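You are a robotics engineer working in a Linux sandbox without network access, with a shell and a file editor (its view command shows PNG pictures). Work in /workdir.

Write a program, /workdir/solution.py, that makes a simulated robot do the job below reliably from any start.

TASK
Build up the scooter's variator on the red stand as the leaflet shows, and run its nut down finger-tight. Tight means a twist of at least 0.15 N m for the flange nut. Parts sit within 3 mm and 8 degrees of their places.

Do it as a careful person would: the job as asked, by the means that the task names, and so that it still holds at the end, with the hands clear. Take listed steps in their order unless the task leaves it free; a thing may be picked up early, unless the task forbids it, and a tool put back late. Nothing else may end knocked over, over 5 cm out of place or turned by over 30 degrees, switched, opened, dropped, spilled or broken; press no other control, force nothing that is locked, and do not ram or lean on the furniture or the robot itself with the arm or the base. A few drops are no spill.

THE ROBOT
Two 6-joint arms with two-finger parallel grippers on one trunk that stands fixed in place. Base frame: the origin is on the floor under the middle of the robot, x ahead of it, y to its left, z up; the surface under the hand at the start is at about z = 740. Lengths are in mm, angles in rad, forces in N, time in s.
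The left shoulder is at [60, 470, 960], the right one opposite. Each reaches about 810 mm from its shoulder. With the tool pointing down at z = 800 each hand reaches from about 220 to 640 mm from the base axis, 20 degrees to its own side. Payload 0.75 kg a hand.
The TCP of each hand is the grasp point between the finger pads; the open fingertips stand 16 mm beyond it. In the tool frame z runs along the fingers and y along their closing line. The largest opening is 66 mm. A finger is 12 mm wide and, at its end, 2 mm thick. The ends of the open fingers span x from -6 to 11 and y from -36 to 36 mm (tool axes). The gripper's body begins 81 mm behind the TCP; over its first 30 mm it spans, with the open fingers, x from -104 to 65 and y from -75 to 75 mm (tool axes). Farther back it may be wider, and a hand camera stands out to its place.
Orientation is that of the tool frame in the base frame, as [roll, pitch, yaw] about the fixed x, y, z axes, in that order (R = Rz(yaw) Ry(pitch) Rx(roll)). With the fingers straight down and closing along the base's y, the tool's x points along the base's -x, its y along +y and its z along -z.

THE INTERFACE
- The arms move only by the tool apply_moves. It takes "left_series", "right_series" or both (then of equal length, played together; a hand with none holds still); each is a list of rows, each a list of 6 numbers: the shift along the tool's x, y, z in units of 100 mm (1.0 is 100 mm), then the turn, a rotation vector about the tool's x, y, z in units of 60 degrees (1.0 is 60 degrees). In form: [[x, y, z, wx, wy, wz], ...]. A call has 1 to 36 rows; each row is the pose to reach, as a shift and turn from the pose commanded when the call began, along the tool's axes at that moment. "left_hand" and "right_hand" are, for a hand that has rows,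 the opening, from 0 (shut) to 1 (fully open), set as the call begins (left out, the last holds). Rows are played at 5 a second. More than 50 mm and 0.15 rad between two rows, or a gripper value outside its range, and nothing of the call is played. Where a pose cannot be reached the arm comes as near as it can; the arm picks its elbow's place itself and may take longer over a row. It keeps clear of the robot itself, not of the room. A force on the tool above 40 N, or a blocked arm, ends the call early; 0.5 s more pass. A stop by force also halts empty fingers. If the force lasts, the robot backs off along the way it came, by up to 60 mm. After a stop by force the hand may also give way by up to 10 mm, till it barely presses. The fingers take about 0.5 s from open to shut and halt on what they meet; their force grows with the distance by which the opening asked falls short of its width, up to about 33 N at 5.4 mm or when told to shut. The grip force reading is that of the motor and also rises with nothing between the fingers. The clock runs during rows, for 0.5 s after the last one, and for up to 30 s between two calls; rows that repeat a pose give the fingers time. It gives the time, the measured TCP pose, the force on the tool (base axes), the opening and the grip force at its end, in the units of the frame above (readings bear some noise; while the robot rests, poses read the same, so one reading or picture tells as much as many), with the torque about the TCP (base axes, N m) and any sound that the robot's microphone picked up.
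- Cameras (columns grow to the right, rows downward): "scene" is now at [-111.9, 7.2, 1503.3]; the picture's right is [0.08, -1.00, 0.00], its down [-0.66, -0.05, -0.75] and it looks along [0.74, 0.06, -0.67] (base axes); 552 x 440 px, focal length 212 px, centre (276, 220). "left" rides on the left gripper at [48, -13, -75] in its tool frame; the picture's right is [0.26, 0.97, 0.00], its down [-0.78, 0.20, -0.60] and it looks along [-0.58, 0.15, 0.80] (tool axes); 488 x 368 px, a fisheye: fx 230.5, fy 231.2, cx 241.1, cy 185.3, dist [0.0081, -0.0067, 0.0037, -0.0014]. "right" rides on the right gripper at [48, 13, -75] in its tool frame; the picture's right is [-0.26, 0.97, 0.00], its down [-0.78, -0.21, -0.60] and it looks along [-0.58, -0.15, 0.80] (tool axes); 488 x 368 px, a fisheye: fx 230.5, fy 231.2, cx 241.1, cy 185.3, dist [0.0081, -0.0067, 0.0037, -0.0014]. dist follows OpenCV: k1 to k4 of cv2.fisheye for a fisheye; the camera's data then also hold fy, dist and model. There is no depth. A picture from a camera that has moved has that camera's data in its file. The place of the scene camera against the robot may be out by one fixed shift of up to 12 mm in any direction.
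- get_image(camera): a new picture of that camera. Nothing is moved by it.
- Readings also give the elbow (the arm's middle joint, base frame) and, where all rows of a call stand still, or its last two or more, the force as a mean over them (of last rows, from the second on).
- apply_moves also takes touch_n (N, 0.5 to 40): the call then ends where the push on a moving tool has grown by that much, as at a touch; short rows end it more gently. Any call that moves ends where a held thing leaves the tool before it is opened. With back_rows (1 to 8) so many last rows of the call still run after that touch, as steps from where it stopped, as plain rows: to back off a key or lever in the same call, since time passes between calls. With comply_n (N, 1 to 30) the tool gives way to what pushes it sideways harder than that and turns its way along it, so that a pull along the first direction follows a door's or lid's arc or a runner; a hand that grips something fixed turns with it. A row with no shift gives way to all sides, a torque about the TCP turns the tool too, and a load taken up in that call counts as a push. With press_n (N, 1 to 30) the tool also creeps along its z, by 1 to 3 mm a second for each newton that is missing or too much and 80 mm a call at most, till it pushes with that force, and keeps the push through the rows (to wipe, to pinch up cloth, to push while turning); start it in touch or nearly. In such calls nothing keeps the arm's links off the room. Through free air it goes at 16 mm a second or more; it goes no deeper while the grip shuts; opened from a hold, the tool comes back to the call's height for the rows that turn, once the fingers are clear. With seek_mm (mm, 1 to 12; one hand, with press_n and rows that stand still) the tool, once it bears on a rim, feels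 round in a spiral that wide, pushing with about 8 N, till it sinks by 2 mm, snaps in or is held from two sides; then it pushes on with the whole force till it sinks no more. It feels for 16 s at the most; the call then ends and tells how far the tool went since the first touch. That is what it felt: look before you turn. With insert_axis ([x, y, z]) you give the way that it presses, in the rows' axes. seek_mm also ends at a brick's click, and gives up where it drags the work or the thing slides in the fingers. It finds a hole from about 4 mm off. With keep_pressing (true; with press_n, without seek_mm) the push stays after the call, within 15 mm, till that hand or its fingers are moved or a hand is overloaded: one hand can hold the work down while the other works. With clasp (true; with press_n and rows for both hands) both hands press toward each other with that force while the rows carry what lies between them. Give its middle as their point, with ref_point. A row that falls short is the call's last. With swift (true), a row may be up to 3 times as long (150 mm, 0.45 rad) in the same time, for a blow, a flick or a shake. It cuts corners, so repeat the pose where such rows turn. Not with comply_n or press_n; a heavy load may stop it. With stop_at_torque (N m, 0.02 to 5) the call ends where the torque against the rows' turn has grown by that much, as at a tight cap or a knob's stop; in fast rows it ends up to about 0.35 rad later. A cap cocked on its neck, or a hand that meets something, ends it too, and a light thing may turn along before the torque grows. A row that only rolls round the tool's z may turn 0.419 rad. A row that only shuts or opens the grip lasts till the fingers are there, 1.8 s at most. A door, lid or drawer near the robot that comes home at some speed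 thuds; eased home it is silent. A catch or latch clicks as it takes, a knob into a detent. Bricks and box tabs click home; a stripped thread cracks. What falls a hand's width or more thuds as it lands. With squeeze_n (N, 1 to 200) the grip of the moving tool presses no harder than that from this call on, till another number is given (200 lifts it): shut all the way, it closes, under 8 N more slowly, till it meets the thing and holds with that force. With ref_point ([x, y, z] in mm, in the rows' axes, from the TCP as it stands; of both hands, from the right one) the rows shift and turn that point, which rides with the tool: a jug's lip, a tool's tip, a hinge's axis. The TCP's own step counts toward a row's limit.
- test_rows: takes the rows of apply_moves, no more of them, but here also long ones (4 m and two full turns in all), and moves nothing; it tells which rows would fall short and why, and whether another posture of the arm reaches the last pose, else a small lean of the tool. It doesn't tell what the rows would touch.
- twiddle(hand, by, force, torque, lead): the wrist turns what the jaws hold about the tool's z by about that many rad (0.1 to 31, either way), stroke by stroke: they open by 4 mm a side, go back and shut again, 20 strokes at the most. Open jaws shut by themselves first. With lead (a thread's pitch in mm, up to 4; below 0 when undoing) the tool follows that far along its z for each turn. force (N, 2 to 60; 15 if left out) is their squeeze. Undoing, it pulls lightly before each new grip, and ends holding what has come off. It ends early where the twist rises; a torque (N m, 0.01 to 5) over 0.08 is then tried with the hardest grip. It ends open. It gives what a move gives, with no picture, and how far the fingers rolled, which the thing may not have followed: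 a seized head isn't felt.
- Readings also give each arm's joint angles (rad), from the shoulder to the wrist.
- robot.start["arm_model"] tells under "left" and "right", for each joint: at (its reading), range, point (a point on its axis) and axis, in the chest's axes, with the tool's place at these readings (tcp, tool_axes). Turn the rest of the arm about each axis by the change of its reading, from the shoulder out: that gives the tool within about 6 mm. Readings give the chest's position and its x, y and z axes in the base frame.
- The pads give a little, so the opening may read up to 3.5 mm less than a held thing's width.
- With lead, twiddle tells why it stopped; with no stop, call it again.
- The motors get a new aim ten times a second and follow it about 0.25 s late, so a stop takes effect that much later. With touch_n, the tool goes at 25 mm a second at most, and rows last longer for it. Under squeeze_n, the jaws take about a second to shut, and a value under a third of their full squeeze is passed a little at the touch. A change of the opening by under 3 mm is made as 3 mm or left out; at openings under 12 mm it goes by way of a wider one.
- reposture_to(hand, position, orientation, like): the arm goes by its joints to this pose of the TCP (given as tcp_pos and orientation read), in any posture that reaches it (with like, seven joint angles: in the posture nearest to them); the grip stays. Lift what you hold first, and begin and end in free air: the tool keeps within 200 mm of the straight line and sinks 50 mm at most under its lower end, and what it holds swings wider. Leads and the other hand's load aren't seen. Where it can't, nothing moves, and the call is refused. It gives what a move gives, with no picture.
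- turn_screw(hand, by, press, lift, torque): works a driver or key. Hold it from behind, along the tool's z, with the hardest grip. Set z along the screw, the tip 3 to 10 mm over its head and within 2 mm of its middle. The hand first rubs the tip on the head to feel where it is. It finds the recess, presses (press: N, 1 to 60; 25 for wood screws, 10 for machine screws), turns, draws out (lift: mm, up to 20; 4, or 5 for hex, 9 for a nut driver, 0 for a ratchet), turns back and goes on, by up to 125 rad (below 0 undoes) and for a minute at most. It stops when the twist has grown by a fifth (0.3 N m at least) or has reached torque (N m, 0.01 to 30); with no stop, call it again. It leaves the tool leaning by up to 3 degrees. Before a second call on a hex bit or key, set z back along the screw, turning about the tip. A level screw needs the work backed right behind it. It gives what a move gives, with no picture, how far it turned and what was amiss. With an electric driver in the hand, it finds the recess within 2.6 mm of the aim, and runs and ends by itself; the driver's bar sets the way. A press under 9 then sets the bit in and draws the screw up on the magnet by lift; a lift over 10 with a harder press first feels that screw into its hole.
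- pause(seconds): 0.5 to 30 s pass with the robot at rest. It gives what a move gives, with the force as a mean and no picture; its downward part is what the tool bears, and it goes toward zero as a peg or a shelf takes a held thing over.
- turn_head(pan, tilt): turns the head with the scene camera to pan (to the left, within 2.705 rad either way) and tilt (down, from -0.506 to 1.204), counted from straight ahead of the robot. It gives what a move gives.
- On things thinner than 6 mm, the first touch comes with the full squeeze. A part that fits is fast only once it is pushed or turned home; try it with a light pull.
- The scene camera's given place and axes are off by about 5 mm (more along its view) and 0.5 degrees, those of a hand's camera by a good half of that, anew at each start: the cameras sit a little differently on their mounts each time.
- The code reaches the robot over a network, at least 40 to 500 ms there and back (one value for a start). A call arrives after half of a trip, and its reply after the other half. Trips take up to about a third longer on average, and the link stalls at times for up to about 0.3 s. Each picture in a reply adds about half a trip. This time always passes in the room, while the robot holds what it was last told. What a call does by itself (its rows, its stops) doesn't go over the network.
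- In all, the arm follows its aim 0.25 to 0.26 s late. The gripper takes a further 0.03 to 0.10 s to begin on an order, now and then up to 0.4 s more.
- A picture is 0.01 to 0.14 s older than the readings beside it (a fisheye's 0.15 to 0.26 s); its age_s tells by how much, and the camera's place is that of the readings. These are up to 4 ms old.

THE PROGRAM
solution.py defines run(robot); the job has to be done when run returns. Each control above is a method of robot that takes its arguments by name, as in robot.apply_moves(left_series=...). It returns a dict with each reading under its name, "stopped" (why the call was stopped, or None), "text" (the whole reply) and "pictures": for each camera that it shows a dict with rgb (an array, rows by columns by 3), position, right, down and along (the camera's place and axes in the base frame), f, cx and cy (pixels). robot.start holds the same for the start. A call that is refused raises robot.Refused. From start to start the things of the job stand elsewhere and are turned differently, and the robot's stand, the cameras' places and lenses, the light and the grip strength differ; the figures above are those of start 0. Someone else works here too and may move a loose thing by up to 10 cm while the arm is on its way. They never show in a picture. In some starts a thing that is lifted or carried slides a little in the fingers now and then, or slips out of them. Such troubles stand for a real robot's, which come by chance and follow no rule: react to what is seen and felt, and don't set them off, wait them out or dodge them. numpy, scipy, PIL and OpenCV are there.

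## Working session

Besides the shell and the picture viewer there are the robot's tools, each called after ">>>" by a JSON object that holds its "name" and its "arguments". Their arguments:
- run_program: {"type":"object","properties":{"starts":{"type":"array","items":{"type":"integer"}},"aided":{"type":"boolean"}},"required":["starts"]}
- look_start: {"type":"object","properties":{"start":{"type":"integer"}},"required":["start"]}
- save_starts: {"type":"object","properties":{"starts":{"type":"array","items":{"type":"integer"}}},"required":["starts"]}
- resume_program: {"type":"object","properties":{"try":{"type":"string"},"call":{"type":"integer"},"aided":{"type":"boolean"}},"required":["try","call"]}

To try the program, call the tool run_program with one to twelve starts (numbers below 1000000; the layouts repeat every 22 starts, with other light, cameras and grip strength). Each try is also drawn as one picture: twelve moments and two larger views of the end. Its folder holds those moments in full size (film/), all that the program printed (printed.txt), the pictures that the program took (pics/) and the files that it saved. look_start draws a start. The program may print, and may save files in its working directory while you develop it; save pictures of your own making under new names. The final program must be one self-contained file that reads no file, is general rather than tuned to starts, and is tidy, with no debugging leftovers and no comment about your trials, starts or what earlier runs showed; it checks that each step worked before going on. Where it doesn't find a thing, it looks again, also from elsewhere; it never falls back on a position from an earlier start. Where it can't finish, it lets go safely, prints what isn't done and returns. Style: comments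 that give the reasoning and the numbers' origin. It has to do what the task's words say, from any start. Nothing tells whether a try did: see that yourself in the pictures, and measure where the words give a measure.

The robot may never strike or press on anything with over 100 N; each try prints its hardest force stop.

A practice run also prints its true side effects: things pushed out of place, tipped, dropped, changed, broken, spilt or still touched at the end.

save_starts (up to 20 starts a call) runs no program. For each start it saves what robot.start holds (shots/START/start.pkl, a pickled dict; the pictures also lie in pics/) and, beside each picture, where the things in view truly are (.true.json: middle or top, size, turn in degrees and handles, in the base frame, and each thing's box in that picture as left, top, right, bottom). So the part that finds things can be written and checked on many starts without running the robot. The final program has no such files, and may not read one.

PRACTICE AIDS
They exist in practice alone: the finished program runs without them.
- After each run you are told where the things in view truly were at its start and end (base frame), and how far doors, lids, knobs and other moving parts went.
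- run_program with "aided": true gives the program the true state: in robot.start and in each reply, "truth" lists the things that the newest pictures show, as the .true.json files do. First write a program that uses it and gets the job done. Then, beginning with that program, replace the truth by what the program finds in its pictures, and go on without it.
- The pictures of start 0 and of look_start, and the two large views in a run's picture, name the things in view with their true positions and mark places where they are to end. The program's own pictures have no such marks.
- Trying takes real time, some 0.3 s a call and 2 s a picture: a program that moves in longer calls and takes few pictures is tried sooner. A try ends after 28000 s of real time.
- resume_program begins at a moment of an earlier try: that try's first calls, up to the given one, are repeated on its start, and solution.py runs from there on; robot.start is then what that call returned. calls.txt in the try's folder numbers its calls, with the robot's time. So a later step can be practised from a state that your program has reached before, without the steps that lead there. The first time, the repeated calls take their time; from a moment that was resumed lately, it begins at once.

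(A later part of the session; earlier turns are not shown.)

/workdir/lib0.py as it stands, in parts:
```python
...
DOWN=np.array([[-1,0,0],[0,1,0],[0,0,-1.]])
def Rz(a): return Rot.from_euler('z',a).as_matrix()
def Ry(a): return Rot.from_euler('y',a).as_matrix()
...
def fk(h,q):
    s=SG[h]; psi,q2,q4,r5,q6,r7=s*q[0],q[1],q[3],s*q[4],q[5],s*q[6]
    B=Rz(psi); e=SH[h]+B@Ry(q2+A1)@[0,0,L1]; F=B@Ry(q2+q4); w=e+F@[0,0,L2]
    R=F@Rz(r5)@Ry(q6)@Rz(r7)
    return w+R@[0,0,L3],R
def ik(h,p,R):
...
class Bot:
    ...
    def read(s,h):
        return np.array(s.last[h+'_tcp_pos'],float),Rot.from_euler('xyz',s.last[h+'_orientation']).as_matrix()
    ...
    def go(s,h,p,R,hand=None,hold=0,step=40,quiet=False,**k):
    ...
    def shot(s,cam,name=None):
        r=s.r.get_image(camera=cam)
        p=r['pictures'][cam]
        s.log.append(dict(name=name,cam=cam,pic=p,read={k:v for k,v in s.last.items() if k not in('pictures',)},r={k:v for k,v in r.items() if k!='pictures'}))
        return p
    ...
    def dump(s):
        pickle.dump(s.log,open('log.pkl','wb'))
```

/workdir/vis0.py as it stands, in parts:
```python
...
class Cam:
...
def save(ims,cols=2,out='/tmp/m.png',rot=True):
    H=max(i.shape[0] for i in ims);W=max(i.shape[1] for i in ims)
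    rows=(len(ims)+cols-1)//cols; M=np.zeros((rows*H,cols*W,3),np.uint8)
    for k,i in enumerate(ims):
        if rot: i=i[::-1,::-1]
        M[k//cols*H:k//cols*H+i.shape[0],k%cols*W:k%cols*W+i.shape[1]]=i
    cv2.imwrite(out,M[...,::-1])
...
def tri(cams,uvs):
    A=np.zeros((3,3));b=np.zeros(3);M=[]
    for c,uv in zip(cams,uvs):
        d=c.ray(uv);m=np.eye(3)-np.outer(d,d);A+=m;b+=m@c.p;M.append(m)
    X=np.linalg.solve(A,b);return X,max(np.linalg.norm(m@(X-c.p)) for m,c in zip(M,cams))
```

```bash
cd /workdir; cat lib0.py > solution.py; cat >> solution.py <<'E'
K=[0,1,3,4,5,6]
def run(robot):
    np.set_printoptions(suppress=True,linewidth=200)
    b=Bot(robot)
    b.go('right',[330,-330,1000],DOWN)
    h='left'
    def qq(): return ik(h,*b.read(h))
    R=Rz(-0.9)@DOWN
    b.go(h,[380,10,850],R)
    q0=ik(h,*b.cmd[h])
    def pr(tag): print(tag,b.last['t'],'cmd',((ik(h,*b.cmd[h])-q0)[K]*1000).round().astype(int),'q',((qq()-q0)[K]*1000).round(1),(b.read(h)[0]-fk(h,q0)[0]).round(1),b.last[h+'_wrist_force'])
    pr('move')
    for i in range(4):
        b.last=robot.pause(seconds=[0.5,0.5,2,10][i]); pr('pause')
    for i in range(4):
        b.go(h,*b.cmd[h],hold=[0,0,5,30][i],quiet=True); pr('hold')
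    for j,seq in((0,[3,6,9,12,9,6,3,0,-3]),(1,[5,10,15,20,10,0,-10,-15,-20,-25,-30,-35,-40,-20,0]),(3,[6,12,15,18,21,10,0,-4,-8,-12,-15,-18,0]),(5,[5,10,15,20,10,5,0,-5,-10,0])):
        for d in seq:
            q=q0.copy(); q[j]+=d/1000
            b.go(h,*fk(h,q),hold=1,quiet=True); pr('j%d'%j)
    b.go(h,[380,60,950],DOWN)
    b.go(h,[330,60,950],Ry(0.4)@DOWN); b.shot(h)
    b.go(h,[330,330,1000],DOWN)
    b.last=robot.turn_head(pan=0.0,tilt=0.95); b.shot('scene')
    h='right'
    b.go(h,[560,-90,900],Ry(-0.8)@DOWN)
    for p in([640,-70,860],[660,-90,830]):
        b.go(h,p,Rz(0.5)@Ry(-0.8)@DOWN,hold=2); b.shot(h)
    b.dump()
E
```

```text
(no output)
```

>>> {"name": "run_program", "arguments": {"starts": [44]}}

```text
start 44: the program ran to its end; ended at 88 s after 68 calls; force stops 0; side effects: none; picture: runs/008_start44/film.png
truly, at the start (base frame, mm): variator pulley middle [459.0, 47.0, 781.0], turned 33.0 degrees; steel boss middle [611.0, 372.0, 768.0], turned 84.0 degrees; ramp plate middle [465.0, -132.0, 761.0], turned 72.0 degrees; roller weight middle [667.0, 304.0, 750.0], turned -38.0 degrees; roller weight middle [647.0, -162.0, 759.0], turned -118.0 degrees; roller weight middle [572.0, 357.0, 759.0], turned 140.0 degrees; roller weight middle [485.0, -241.0, 759.0], turned 159.0 degrees; roller weight middle [547.0, 168.0, 759.0], turned -88.0 degrees; roller weight middle [563.0, -128.0, 759.0], turned 19.0 degrees; slide piece middle [439.0, 194.0, 758.0], turned 127.0 degrees; slide piece middle [546.0, 206.0, 758.0], turned -161.0 degrees; slide piece middle [481.0, 294.0, 758.0], turned 1.0 degrees; flange nut middle [412.0, -284.0, 746.0], turned 170.0 degrees; parts board middle [540.0, 265.0, 748.0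], turned -90.0 degrees; parts board middle [540.0, -185.0, 748.0], turned -90.0 degrees
truly, at the end (base frame, mm): variator pulley middle [459.0, 47.0, 781.0], turned 33.0 degrees; steel boss middle [611.0, 372.0, 768.0], turned 84.0 degrees; ramp plate middle [465.0, -132.0, 761.0], turned 72.0 degrees; roller weight middle [667.0, 304.0, 750.0], turned -38.0 degrees; roller weight middle [647.0, -162.0, 759.0], turned -118.0 degrees; roller weight middle [485.0, -241.0, 759.0], turned 159.0 degrees; roller weight middle [547.0, 168.0, 759.0], turned -88.0 degrees; slide piece middle [439.0, 194.0, 758.0], turned 127.0 degrees; slide piece middle [546.0, 206.0, 758.0], turned -161.0 degrees; flange nut middle [412.0, -284.0, 746.0], turned 170.0 degrees; parts board middle [540.0, -185.0, 748.0], turned -90.0 degrees; leaflet middle [778.0, 73.0, 873.0], turned -90.0 degrees; parts board middle [540.0, 265.0, 748.0], turned -90.0 degrees; duster middle [509.0, 507.0, 759.0], its own corners [[434.0, 565.0, 769.0], [487.0, 512.0, 741.0], [467.0, 449.0, 741.0], [581.0, 580.0, 741.0]], 28% lying open
3 58.6 cmd [ 0  0 10  0  0  0] q [ 0.2  2.9 13.7 -0.9 -4.5 -0.2] [-1.7  2.5 -5.6] [-3.0, 3.5, -0.3]
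j3 59.5 cmd [0 0 0 0 0 0] q [ 0.1  1.8  4.1 -1.   4.2 -0.3] [-1.1  1.8 -2.2] [-5.3, 8.9, -0.3]
j3 60.5 cmd [ 0  0 -4  0  0  0] q [ 0.   2.1 -2.3 -1.3  5.3 -0.3] [-0.2  0.7 -0.5] [-10.2, 13.9, -2.1]
j3 61.5 cmd [ 0  0 -8  0  0  0] q [-0.1  3.1 -7.3 -0.9 -2.8 -0.5] [ 1.4 -1.6  0.4] [-4.1, 5.3, -1.4]
j3 62.5 cmd [  0   0 -12   0   0   0] q [ -0.2   3.2 -15.7   0.3   7.4  -0.8] [ 1.3 -1.8  2.8] [-10.2, 15.7, -0.8]
j3 63.5 cmd [  0   0 -15   0   0   0] q [  0.    2.4 -24.6  -1.   13.2  -0.4] [ 2.1 -2.7  5.9] [-6.1, 10.2, 0.4]
j3 64.5 cmd [  0   0 -18   0   0   0] q [ -0.1   3.8 -27.2  -1.   14.5  -0.5] [ 2.3 -2.9  5.9] [-8.8, 11.6, -2.3]
j3 65.5 cmd [0 0 0 0 0 0] q [  0.1   2.6 -10.5   0.2   3.8  -0.6] [ 0.9 -1.4  1.6] [5.7, -8.0, 2.6]
j5 66.4 cmd [0 0 0 0 5 0] q [ 0.1  3.5 -7.6 -1.3  9.3 -0.2] [0.  0.3 0.3] [-2.5, 4.3, 1.4]
j5 67.4 cmd [ 0  0  0  0 10  0] q [ 0.2  4.2 -4.6 -1.   9.5 -0.2] [-0.6  1.  -1. ] [6.7, -9.4, 1.4]
j5 68.4 cmd [ 0  0  0  0 15  0] q [-0.3  3.2 -2.9 -0.4 18.7 -0.8] [-1.7  2.9 -0.9] [-3.3, 5.6, 0.3]
j5 69.4 cmd [ 0  0  0  0 20  0] q [-0.3  3.2 -2.9 -0.4 18.7 -0.8] [-1.7  2.9 -0.9] [2.3, -4.3, 0.6]
j5 70.3 cmd [ 0  0  0  0 10  0] q [-0.3  2.9 -3.3 -0.4 19.5 -0.8] [-1.7  2.9 -0.6] [-10.9, 13.7, -2.6]
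j5 71.3 cmd [0 0 0 0 5 0] q [ 0.4  3.6 -1.8 -1.3  3.3  0. ] [-0.3  0.5 -1.5] [6.2, -9.5, 1.8]
j5 72.3 cmd [0 0 0 0 0 0] q [ 0.3  3.3 -0.9 -1.3  2.7 -0.1] [-0.3  0.6 -1.6] [-6.3, 9.3, -1.5]
j5 73.2 cmd [ 0  0  0  0 -5  0] q [-0.1  4.8 -5.5 -0.9 -4.3 -0.5] [ 1.2 -1.3 -1.1] [4.0, -3.6, 1.6]
j5 74.2 cmd [  0   0   0   0 -10   0] q [ 0.5  5.  -5.9 -2.8 -1.   0.4] [ 0.9 -0.8 -1.1] [-10.2, 14.3, -1.3]
j5 75.2 cmd [0 0 0 0 0 0] q [ 0.5  3.6 -1.4 -2.9 -6.   0.5] [ 0.9 -0.8 -1.6] [6.4, -9.2, 2.4]
left cmd [380.  60. 950.] err [ -0.8  -2.1 -13.8] rot [ 0.89  0.69 -0.21] F [8.0, -10.9, -0.9] w 66.0 t 77.3 None
left cmd [330.  60. 950.] err [-0.4 -0.3  2.1] rot [ 0.08 -0.75 -0.3 ] F [-12.1, 13.7, -2.5] w 66.0 t 78.5 None
left cmd [ 330.  330. 1000.] err [ 0.8 -3.4 -2.5] rot [-0.32  0.8   0.09] F [8.0, -4.4, 2.8] w 66.0 t 80.5 None
right cmd [560. -90. 900.] err [-2.  -2.2  1.4] rot [ 0.03  0.46 -0.3 ] F [-10.6, -10.9, 0.6] w 66.0 t 84.4 None
right cmd [640. -70. 860.] err [-3.5  2.  -0.4] rot [0.02 0.86 0.18] F [-15.8, -10.9, 1.8] w 66.0 t 86.2 None
right cmd [660. -90. 830.] err [-3.4  2.2 -1.3] rot [-0.09  1.06  0.18] F [-16.3, -9.7, 3.3] w 66.0 t 87.6 None
```

```bash
cd /workdir; head -40 runs/008_start44/printed.txt; cat > t5.py <<'E'
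from vis0 import *
L=pickle.load(open('runs/008_start44/log.pkl','rb'))
a=L[0]['pic']['rgb'][::-1,::-1]; s=L[1]['pic']['rgb'][60:428,32:520]
ims=[cv2.resize(i,None,fx=1.7,fy=1.7,interpolation=cv2.INTER_CUBIC) for i in(a,s,L[2]['pic']['rgb'][::-1,::-1],L[3]['pic']['rgb'][::-1,::-1])]
save(ims,2,rot=False)
E
python3 t5.py
```

```text
right cmd [ 330. -330. 1000.] err [ 0.5  3.  -3.5] rot [-0.09  1.03  0.09] F [10.3, 5.2, 3.0] w 66.0 t 2.0 None
left cmd [380.  10. 850.] err [0.8 2.4 3. ] rot [ 0.13 -0.16  0.54] F [-10.2, 16.0, -1.5] w 66.0 t 4.0 None
move 4.0 cmd [0 0 0 0 0 0] q [ -2.3 -10.1   9.   -3.7   1.3   7.8] [0.8 2.4 3. ] [-10.2, 16.0, -1.5]
pause 5.0 cmd [0 0 0 0 0 0] q [-0.1 -5.2 -0.2 -5.8  3.9  7.5] [0.9 0.8 3. ] [-8.9, 13.0, -0.2]
pause 6.1 cmd [0 0 0 0 0 0] q [ 0.  -4.8 -1.  -5.8  4.2  7.6] [0.9 0.7 3. ] [-7.9, 12.8, -0.1]
pause 8.6 cmd [0 0 0 0 0 0] q [ 0.4 -3.2 -4.1 -5.8  5.7  8. ] [0.9 0.3 3. ] [-7.2, 10.8, 0.2]
pause 19.2 cmd [0 0 0 0 0 0] q [ 1.1  1.  -9.6 -5.8  7.1  6.6] [ 1.  -0.5  2.3] [-4.4, 5.4, 1.4]
hold 20.0 cmd [0 0 0 0 0 0] q [ 1.2  0.8 -9.  -5.8  6.6  6.8] [ 0.9 -0.5  2.2] [-3.8, 5.5, -1.2]
hold 20.7 cmd [0 0 0 0 0 0] q [ 1.2  0.8 -9.  -5.8  6.6  6.8] [ 0.9 -0.5  2.2] [-2.8, 4.9, 0.6]
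hold 22.5 cmd [0 0 0 0 0 0] q [ 1.2  1.  -8.6 -5.8  6.1  6.8] [ 0.9 -0.5  2. ] [-3.9, 5.0, 1.2]
hold 29.3 cmd [0 0 0 0 0 0] q [ 1.5  1.3 -6.9 -5.7  6.   7. ] [ 0.5 -0.2  1.3] [-3.5, 3.8, 1.3]
j0 30.3 cmd [3 0 0 0 0 0] q [ 1.8  2.3 -9.4 -1.5  9.3  1.5] [-0.4 -0.7  1.5] [-8.5, 12.1, -0.8]
j0 31.2 cmd [6 0 0 0 0 0] q [  2.9   2.6 -10.4  -2.5  10.    0.8] [-0.7 -1.   1.6] [-5.7, 7.5, 0.7]
j0 32.2 cmd [9 0 0 0 0 0] q [ 5.5  2.6 -9.3 -1.5  8.8  0.2] [-2.1 -1.9  1.3] [-4.4, 7.4, 0.7]
j0 33.2 cmd [12  0  0  0  0  0] q [10.3  2.9 -9.9 -1.8  5.1  1.1] [-3.8 -4.1  1.3] [3.3, -5.6, 2.1]
j0 34.2 cmd [9 0 0 0 0 0] q [ 10.4   3.5 -10.3  -1.7   5.   -0.8] [-3.8 -4.2  1.1] [4.6, -6.0, 2.2]
j0 35.1 cmd [6 0 0 0 0 0] q [ 9.6  3.4 -9.8 -1.6  6.5  2.4] [-3.7 -3.6  1. ] [-8.1, 11.9, -1.3]
j0 36.1 cmd [3 0 0 0 0 0] q [  4.4   3.3 -10.    0.4   6.7  -3.2] [-1.6 -2.2  1.1] [-5.0, 6.4, -0.5]
j0 37.1 cmd [0 0 0 0 0 0] q [  3.5   3.8 -10.3  -0.8   3.6   0.1] [-0.6 -2.3  0.9] [4.9, -6.8, 2.2]
j0 38.0 cmd [-3  0  0  0  0  0] q [-0.4  1.9 -6.   0.4  0.1 -1.1] [ 0.9 -1.   0.7] [3.2, -6.6, 2.8]
j1 39.0 cmd [0 5 0 0 0 0] q [-0.5  1.1 -3.5  0.4 -1.7 -1.1] [ 0.8 -0.8  0.4] [1.0, -0.3, 1.5]
j1 40.0 cmd [ 0 10  0  0  0  0] q [-0.5  2.4 -1.5  0.4 -4.9 -1.1] [ 0.8 -0.8 -0.9] [3.1, -5.9, 3.2]
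j1 41.0 cmd [ 0 15  0  0  0  0] q [ 0.1 13.8 -7.9 -0.6 10.2 -0.4] [-0.8  1.3 -5.4] [-9.4, 12.9, -0.5]
j1 41.9 cmd [ 0 20  0  0  0  0] q [ 0.8 14.6 -8.4 -1.   2.9  0.4] [-0.2 -0.1 -5.7] [3.8, -5.1, 2.5]
j1 42.9 cmd [ 0 10  0  0  0  0] q [ 0.7 13.9 -8.9 -1.   5.   0.3] [-0.3  0.1 -5.2] [4.9, -6.7, 2.0]
j1 43.9 cmd [0 0 0 0 0 0] q [-0.  14.1 -9.5 -0.9  7.5 -0.4] [-0.2  0.6 -5.1] [3.5, -5.2, 0.7]
j1 45.0 cmd [  0 -10   0   0   0   0] q [ -0.   14.5 -11.4  -0.6  12.9  -0.5] [-0.6  1.1 -4.8] [3.3, -5.6, -0.8]
j1 45.9 cmd [  0 -15   0   0   0   0] q [ 0.1 13.3 -9.6 -0.9  8.4 -0.3] [-0.3  0.6 -4.6] [-1.7, 2.2, -2.8]
j1 46.9 cmd [  0 -20   0   0   0   0] q [-0.1 12.8 -9.8 -0.9  9.1 -0.6] [-0.2  0.7 -4.3] [-1.0, 1.1, -3.9]
j1 47.9 cmd [  0 -25   0   0   0   0] q [ 0.3  7.8 -4.3 -1.4 -0.4 -0. ] [ 0.3 -0.2 -3.1] [9.1, -14.8, -2.5]
j1 48.9 cmd [  0 -30   0   0   0   0] q [ 0.3  6.9 -8.  -1.  10.2 -0.1] [-0.4  0.6 -1.5] [5.5, -9.0, -3.2]
j1 49.8 cmd [  0 -35   0   0   0   0] q [ 0.   5.6 -7.5 -1.2  9.  -0.3] [-0.1  0.5 -0.9] [2.5, -4.7, -4.3]
j1 50.8 cmd [  0 -40   0   0   0   0] q [ 0.4  4.3 -8.9 -1.2 11.6  0.1] [-0.3  0.4  0.2] [-0.8, 2.3, -7.1]
j1 51.8 cmd [  0 -20   0   0   0   0] q [-0.5  1.7 -3.3  0.3 -0.5 -1.1] [ 0.6 -0.5  0. ] [10.8, -14.9, 0.1]
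j1 52.7 cmd [0 0 0 0 0 0] q [-0.2  1.8  0.7  0.2 -6.5 -0.8] [ 0.6 -0.7 -1.2] [6.1, -8.7, 2.5]
j3 53.7 cmd [0 0 6 0 0 0] q [ 0.3  2.7 -4.5 -1.4  5.9 -0. ] [-0.1  0.3 -0.2] [4.3, -6.2, 2.1]
j3 54.7 cmd [ 0  0 12  0  0  0] q [ 0.4  3.   1.1 -1.2  3.   0.1] [-0.7  1.  -2. ] [-1.8, 2.0, 0.8]
j3 55.6 cmd [ 0  0 15  0  0  0] q [-0.1  2.1 11.  -0.9 -1.  -0.5] [-1.5  2.5 -4.4] [5.6, -8.0, 3.1]
j3 56.6 cmd [ 0  0 18  0  0  0] q [-0.2  2.9 13.  -0.3  5.1 -0.7] [-2.6  4.  -5.4] [-5.7, 7.7, -0.2]
j3 57.6 cmd [ 0  0 21  0  0  0] q [-0.   2.7 13.7 -0.3  4.7 -0.6] [-2.7  4.  -5.5] [4.6, -6.5, 2.5]
```

View /tmp/m.png

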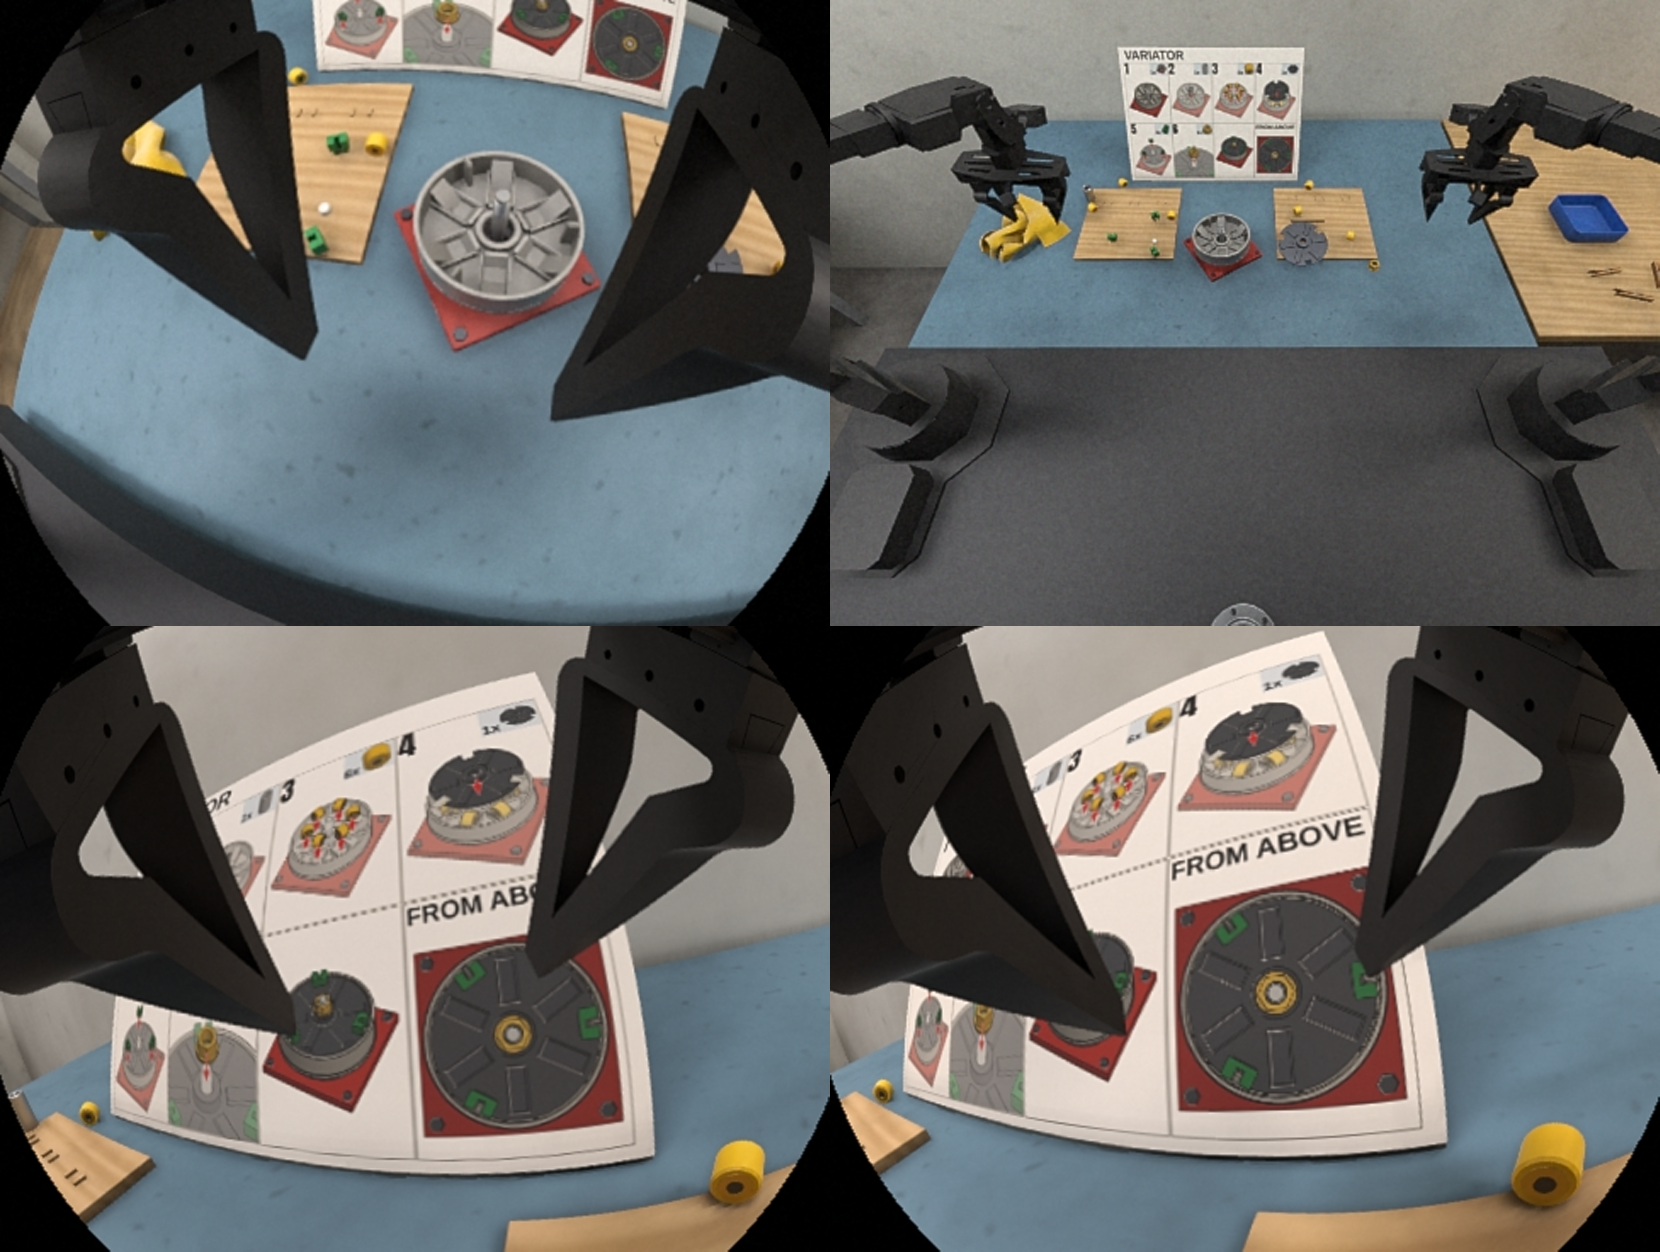

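```bash
cd /workdir; cat > t5.py <<'E'
from vis0 import *
L=pickle.load(open('runs/006_start44/log.pkl','rb'))
for i,l in enumerate(L): print(i,l['cam'],l['read'][l['cam']+'_width'],end='; ')
def g(i):
    im=cv2.resize((255*np.clip(L[i]['pic']['rgb']/160.,0,1)**0.6).astype(np.uint8),None,fx=2,fy=2,interpolation=cv2.INTER_CUBIC)
    return im[200:]
save([g(i) for i in (1,3,5,7)],2,rot=False)
E
python3 t5.py
```

```text
0 right 66.0; 1 left 66.0; 2 right 66.0; 3 left 40.0; 4 right 66.0; 5 left 19.9; 6 right 66.0; 7 left 0.0; 8 right 66.0; 9 right 66.0; 10 right 66.0; 11 right 40.0; 12 right 19.9; 13 right 10.0; 14 right 0.0; 15 right 66.0; 
```

View /tmp/m.png

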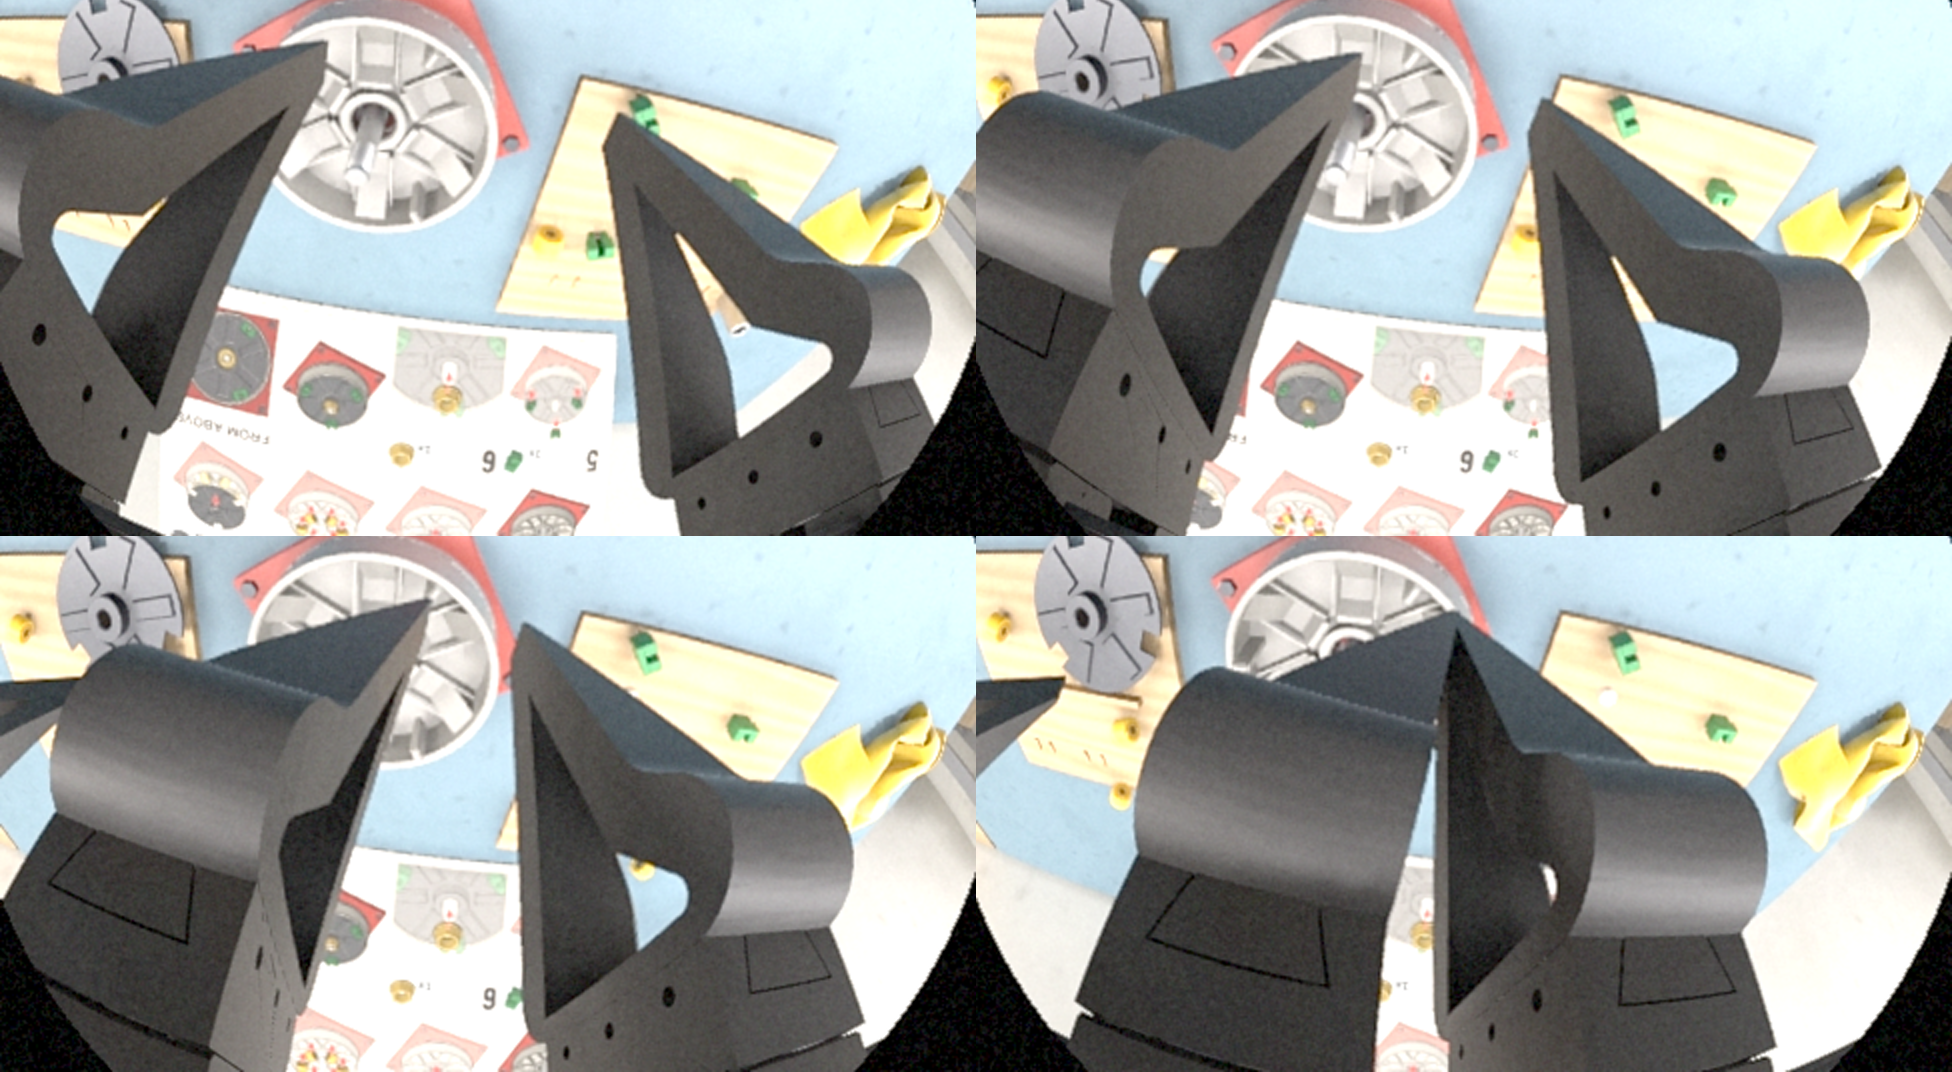

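```bash
cd /workdir; cat > t6.py <<'E'
from vis0 import *
import copy
L=pickle.load(open('runs/006_start44/log.pkl','rb'))
Rc=np.array([[0.2576,0.9662,0.0012],[-0.7754,0.2076,-0.5963],[-0.5765,0.1527,0.8027]]).T
def cam(s,w):
    c=Cam(L[1]['pic']); c.R=Rc; c.p=np.array([48,-13.3-s*w/2,-75]); return c
W=[66,40,19.9,0]
D={1:dict(tipn=[(620,114),(567,99),(524,87),(480,77)],tipf=[(604,148),(553,133),(512,120)],apex=[(636,184),(578,173),(531,165)],wfar=[(673,474),(606,481),(548,482)],conc=[(766,254),(699,245),(637,234),(549,216)],h1=[(816,439),(744,452),(668,460),(561,464)],h2=[(753,477),(679,488),(609,494),(516,495)],h3=[(701,503),(631,512),(566,516)],cyl=[(851,386),(778,396),(706,400),(593,400)],cylo=[(915,380),(874,385),(829,393),(766,398)]),
 -1:dict(tipn=[(326,42),(383,54),(428,64)],tipf=[(325,72),(380,85),(423,96)],apex=[(290,105),(355,121),(408,135)],wfar=[(154,407),(234,435),(305,445)],conc=[(155,126),(253,151),(345,171),(464,186)],oconc=[(75,96),(152,114),(210,128),(309,143)],h1=[(39,334),(149,384),(259,423)],h2=[(87,393),(186,435),(276,462)])}
for s in D:
    for n,pp in D[s].items():
        X,e=tri([cam(s,w) for w in W[:len(pp)]],[np.array([(x+.5)/2-.5,(y+200.5)/2-.5]) for x,y in pp]); print(s,n,X.round(1),round(e,2))
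E
python3 t6.py
```

```text
1 tipn [ 7.8 -3.4 14. ] 0.17
1 tipf [-0.7 -3.9 13. ] 0.63
1 apex [ 0.8 -1.1 -3.1] 0.5
1 wfar [-19.3   4.9 -55.8] 0.28
1 conc [ 17.3   2.8 -37.8] 0.71
1 h1 [ 12.8   2.9 -63.4] 0.35
1 h2 [  0.9   3.1 -63.3] 0.42
1 h3 [-13.1   4.6 -62.9] 0.08
1 cyl [ 19.9   2.7 -60.7] 0.41
1 cylo [ 19.8  20.8 -61. ] 0.3
-1 tipn [ 6.9 -4.6 16.5] 0.09
-1 tipf [-0.6 -4.1 16.5] 0.36
-1 apex [ 1.9 -5.2 -3.9] 0.44
-1 wfar [-16.9 -10.9 -56.2] 0.79
-1 conc [ 20.4  -8.6 -40.7] 0.94
-1 oconc [ 18.6 -25.1 -36.5] 1.21
-1 h1 [ 11.8 -11.5 -63. ] 0.14
-1 h2 [ -0.3 -11.5 -63. ] 0.07
```

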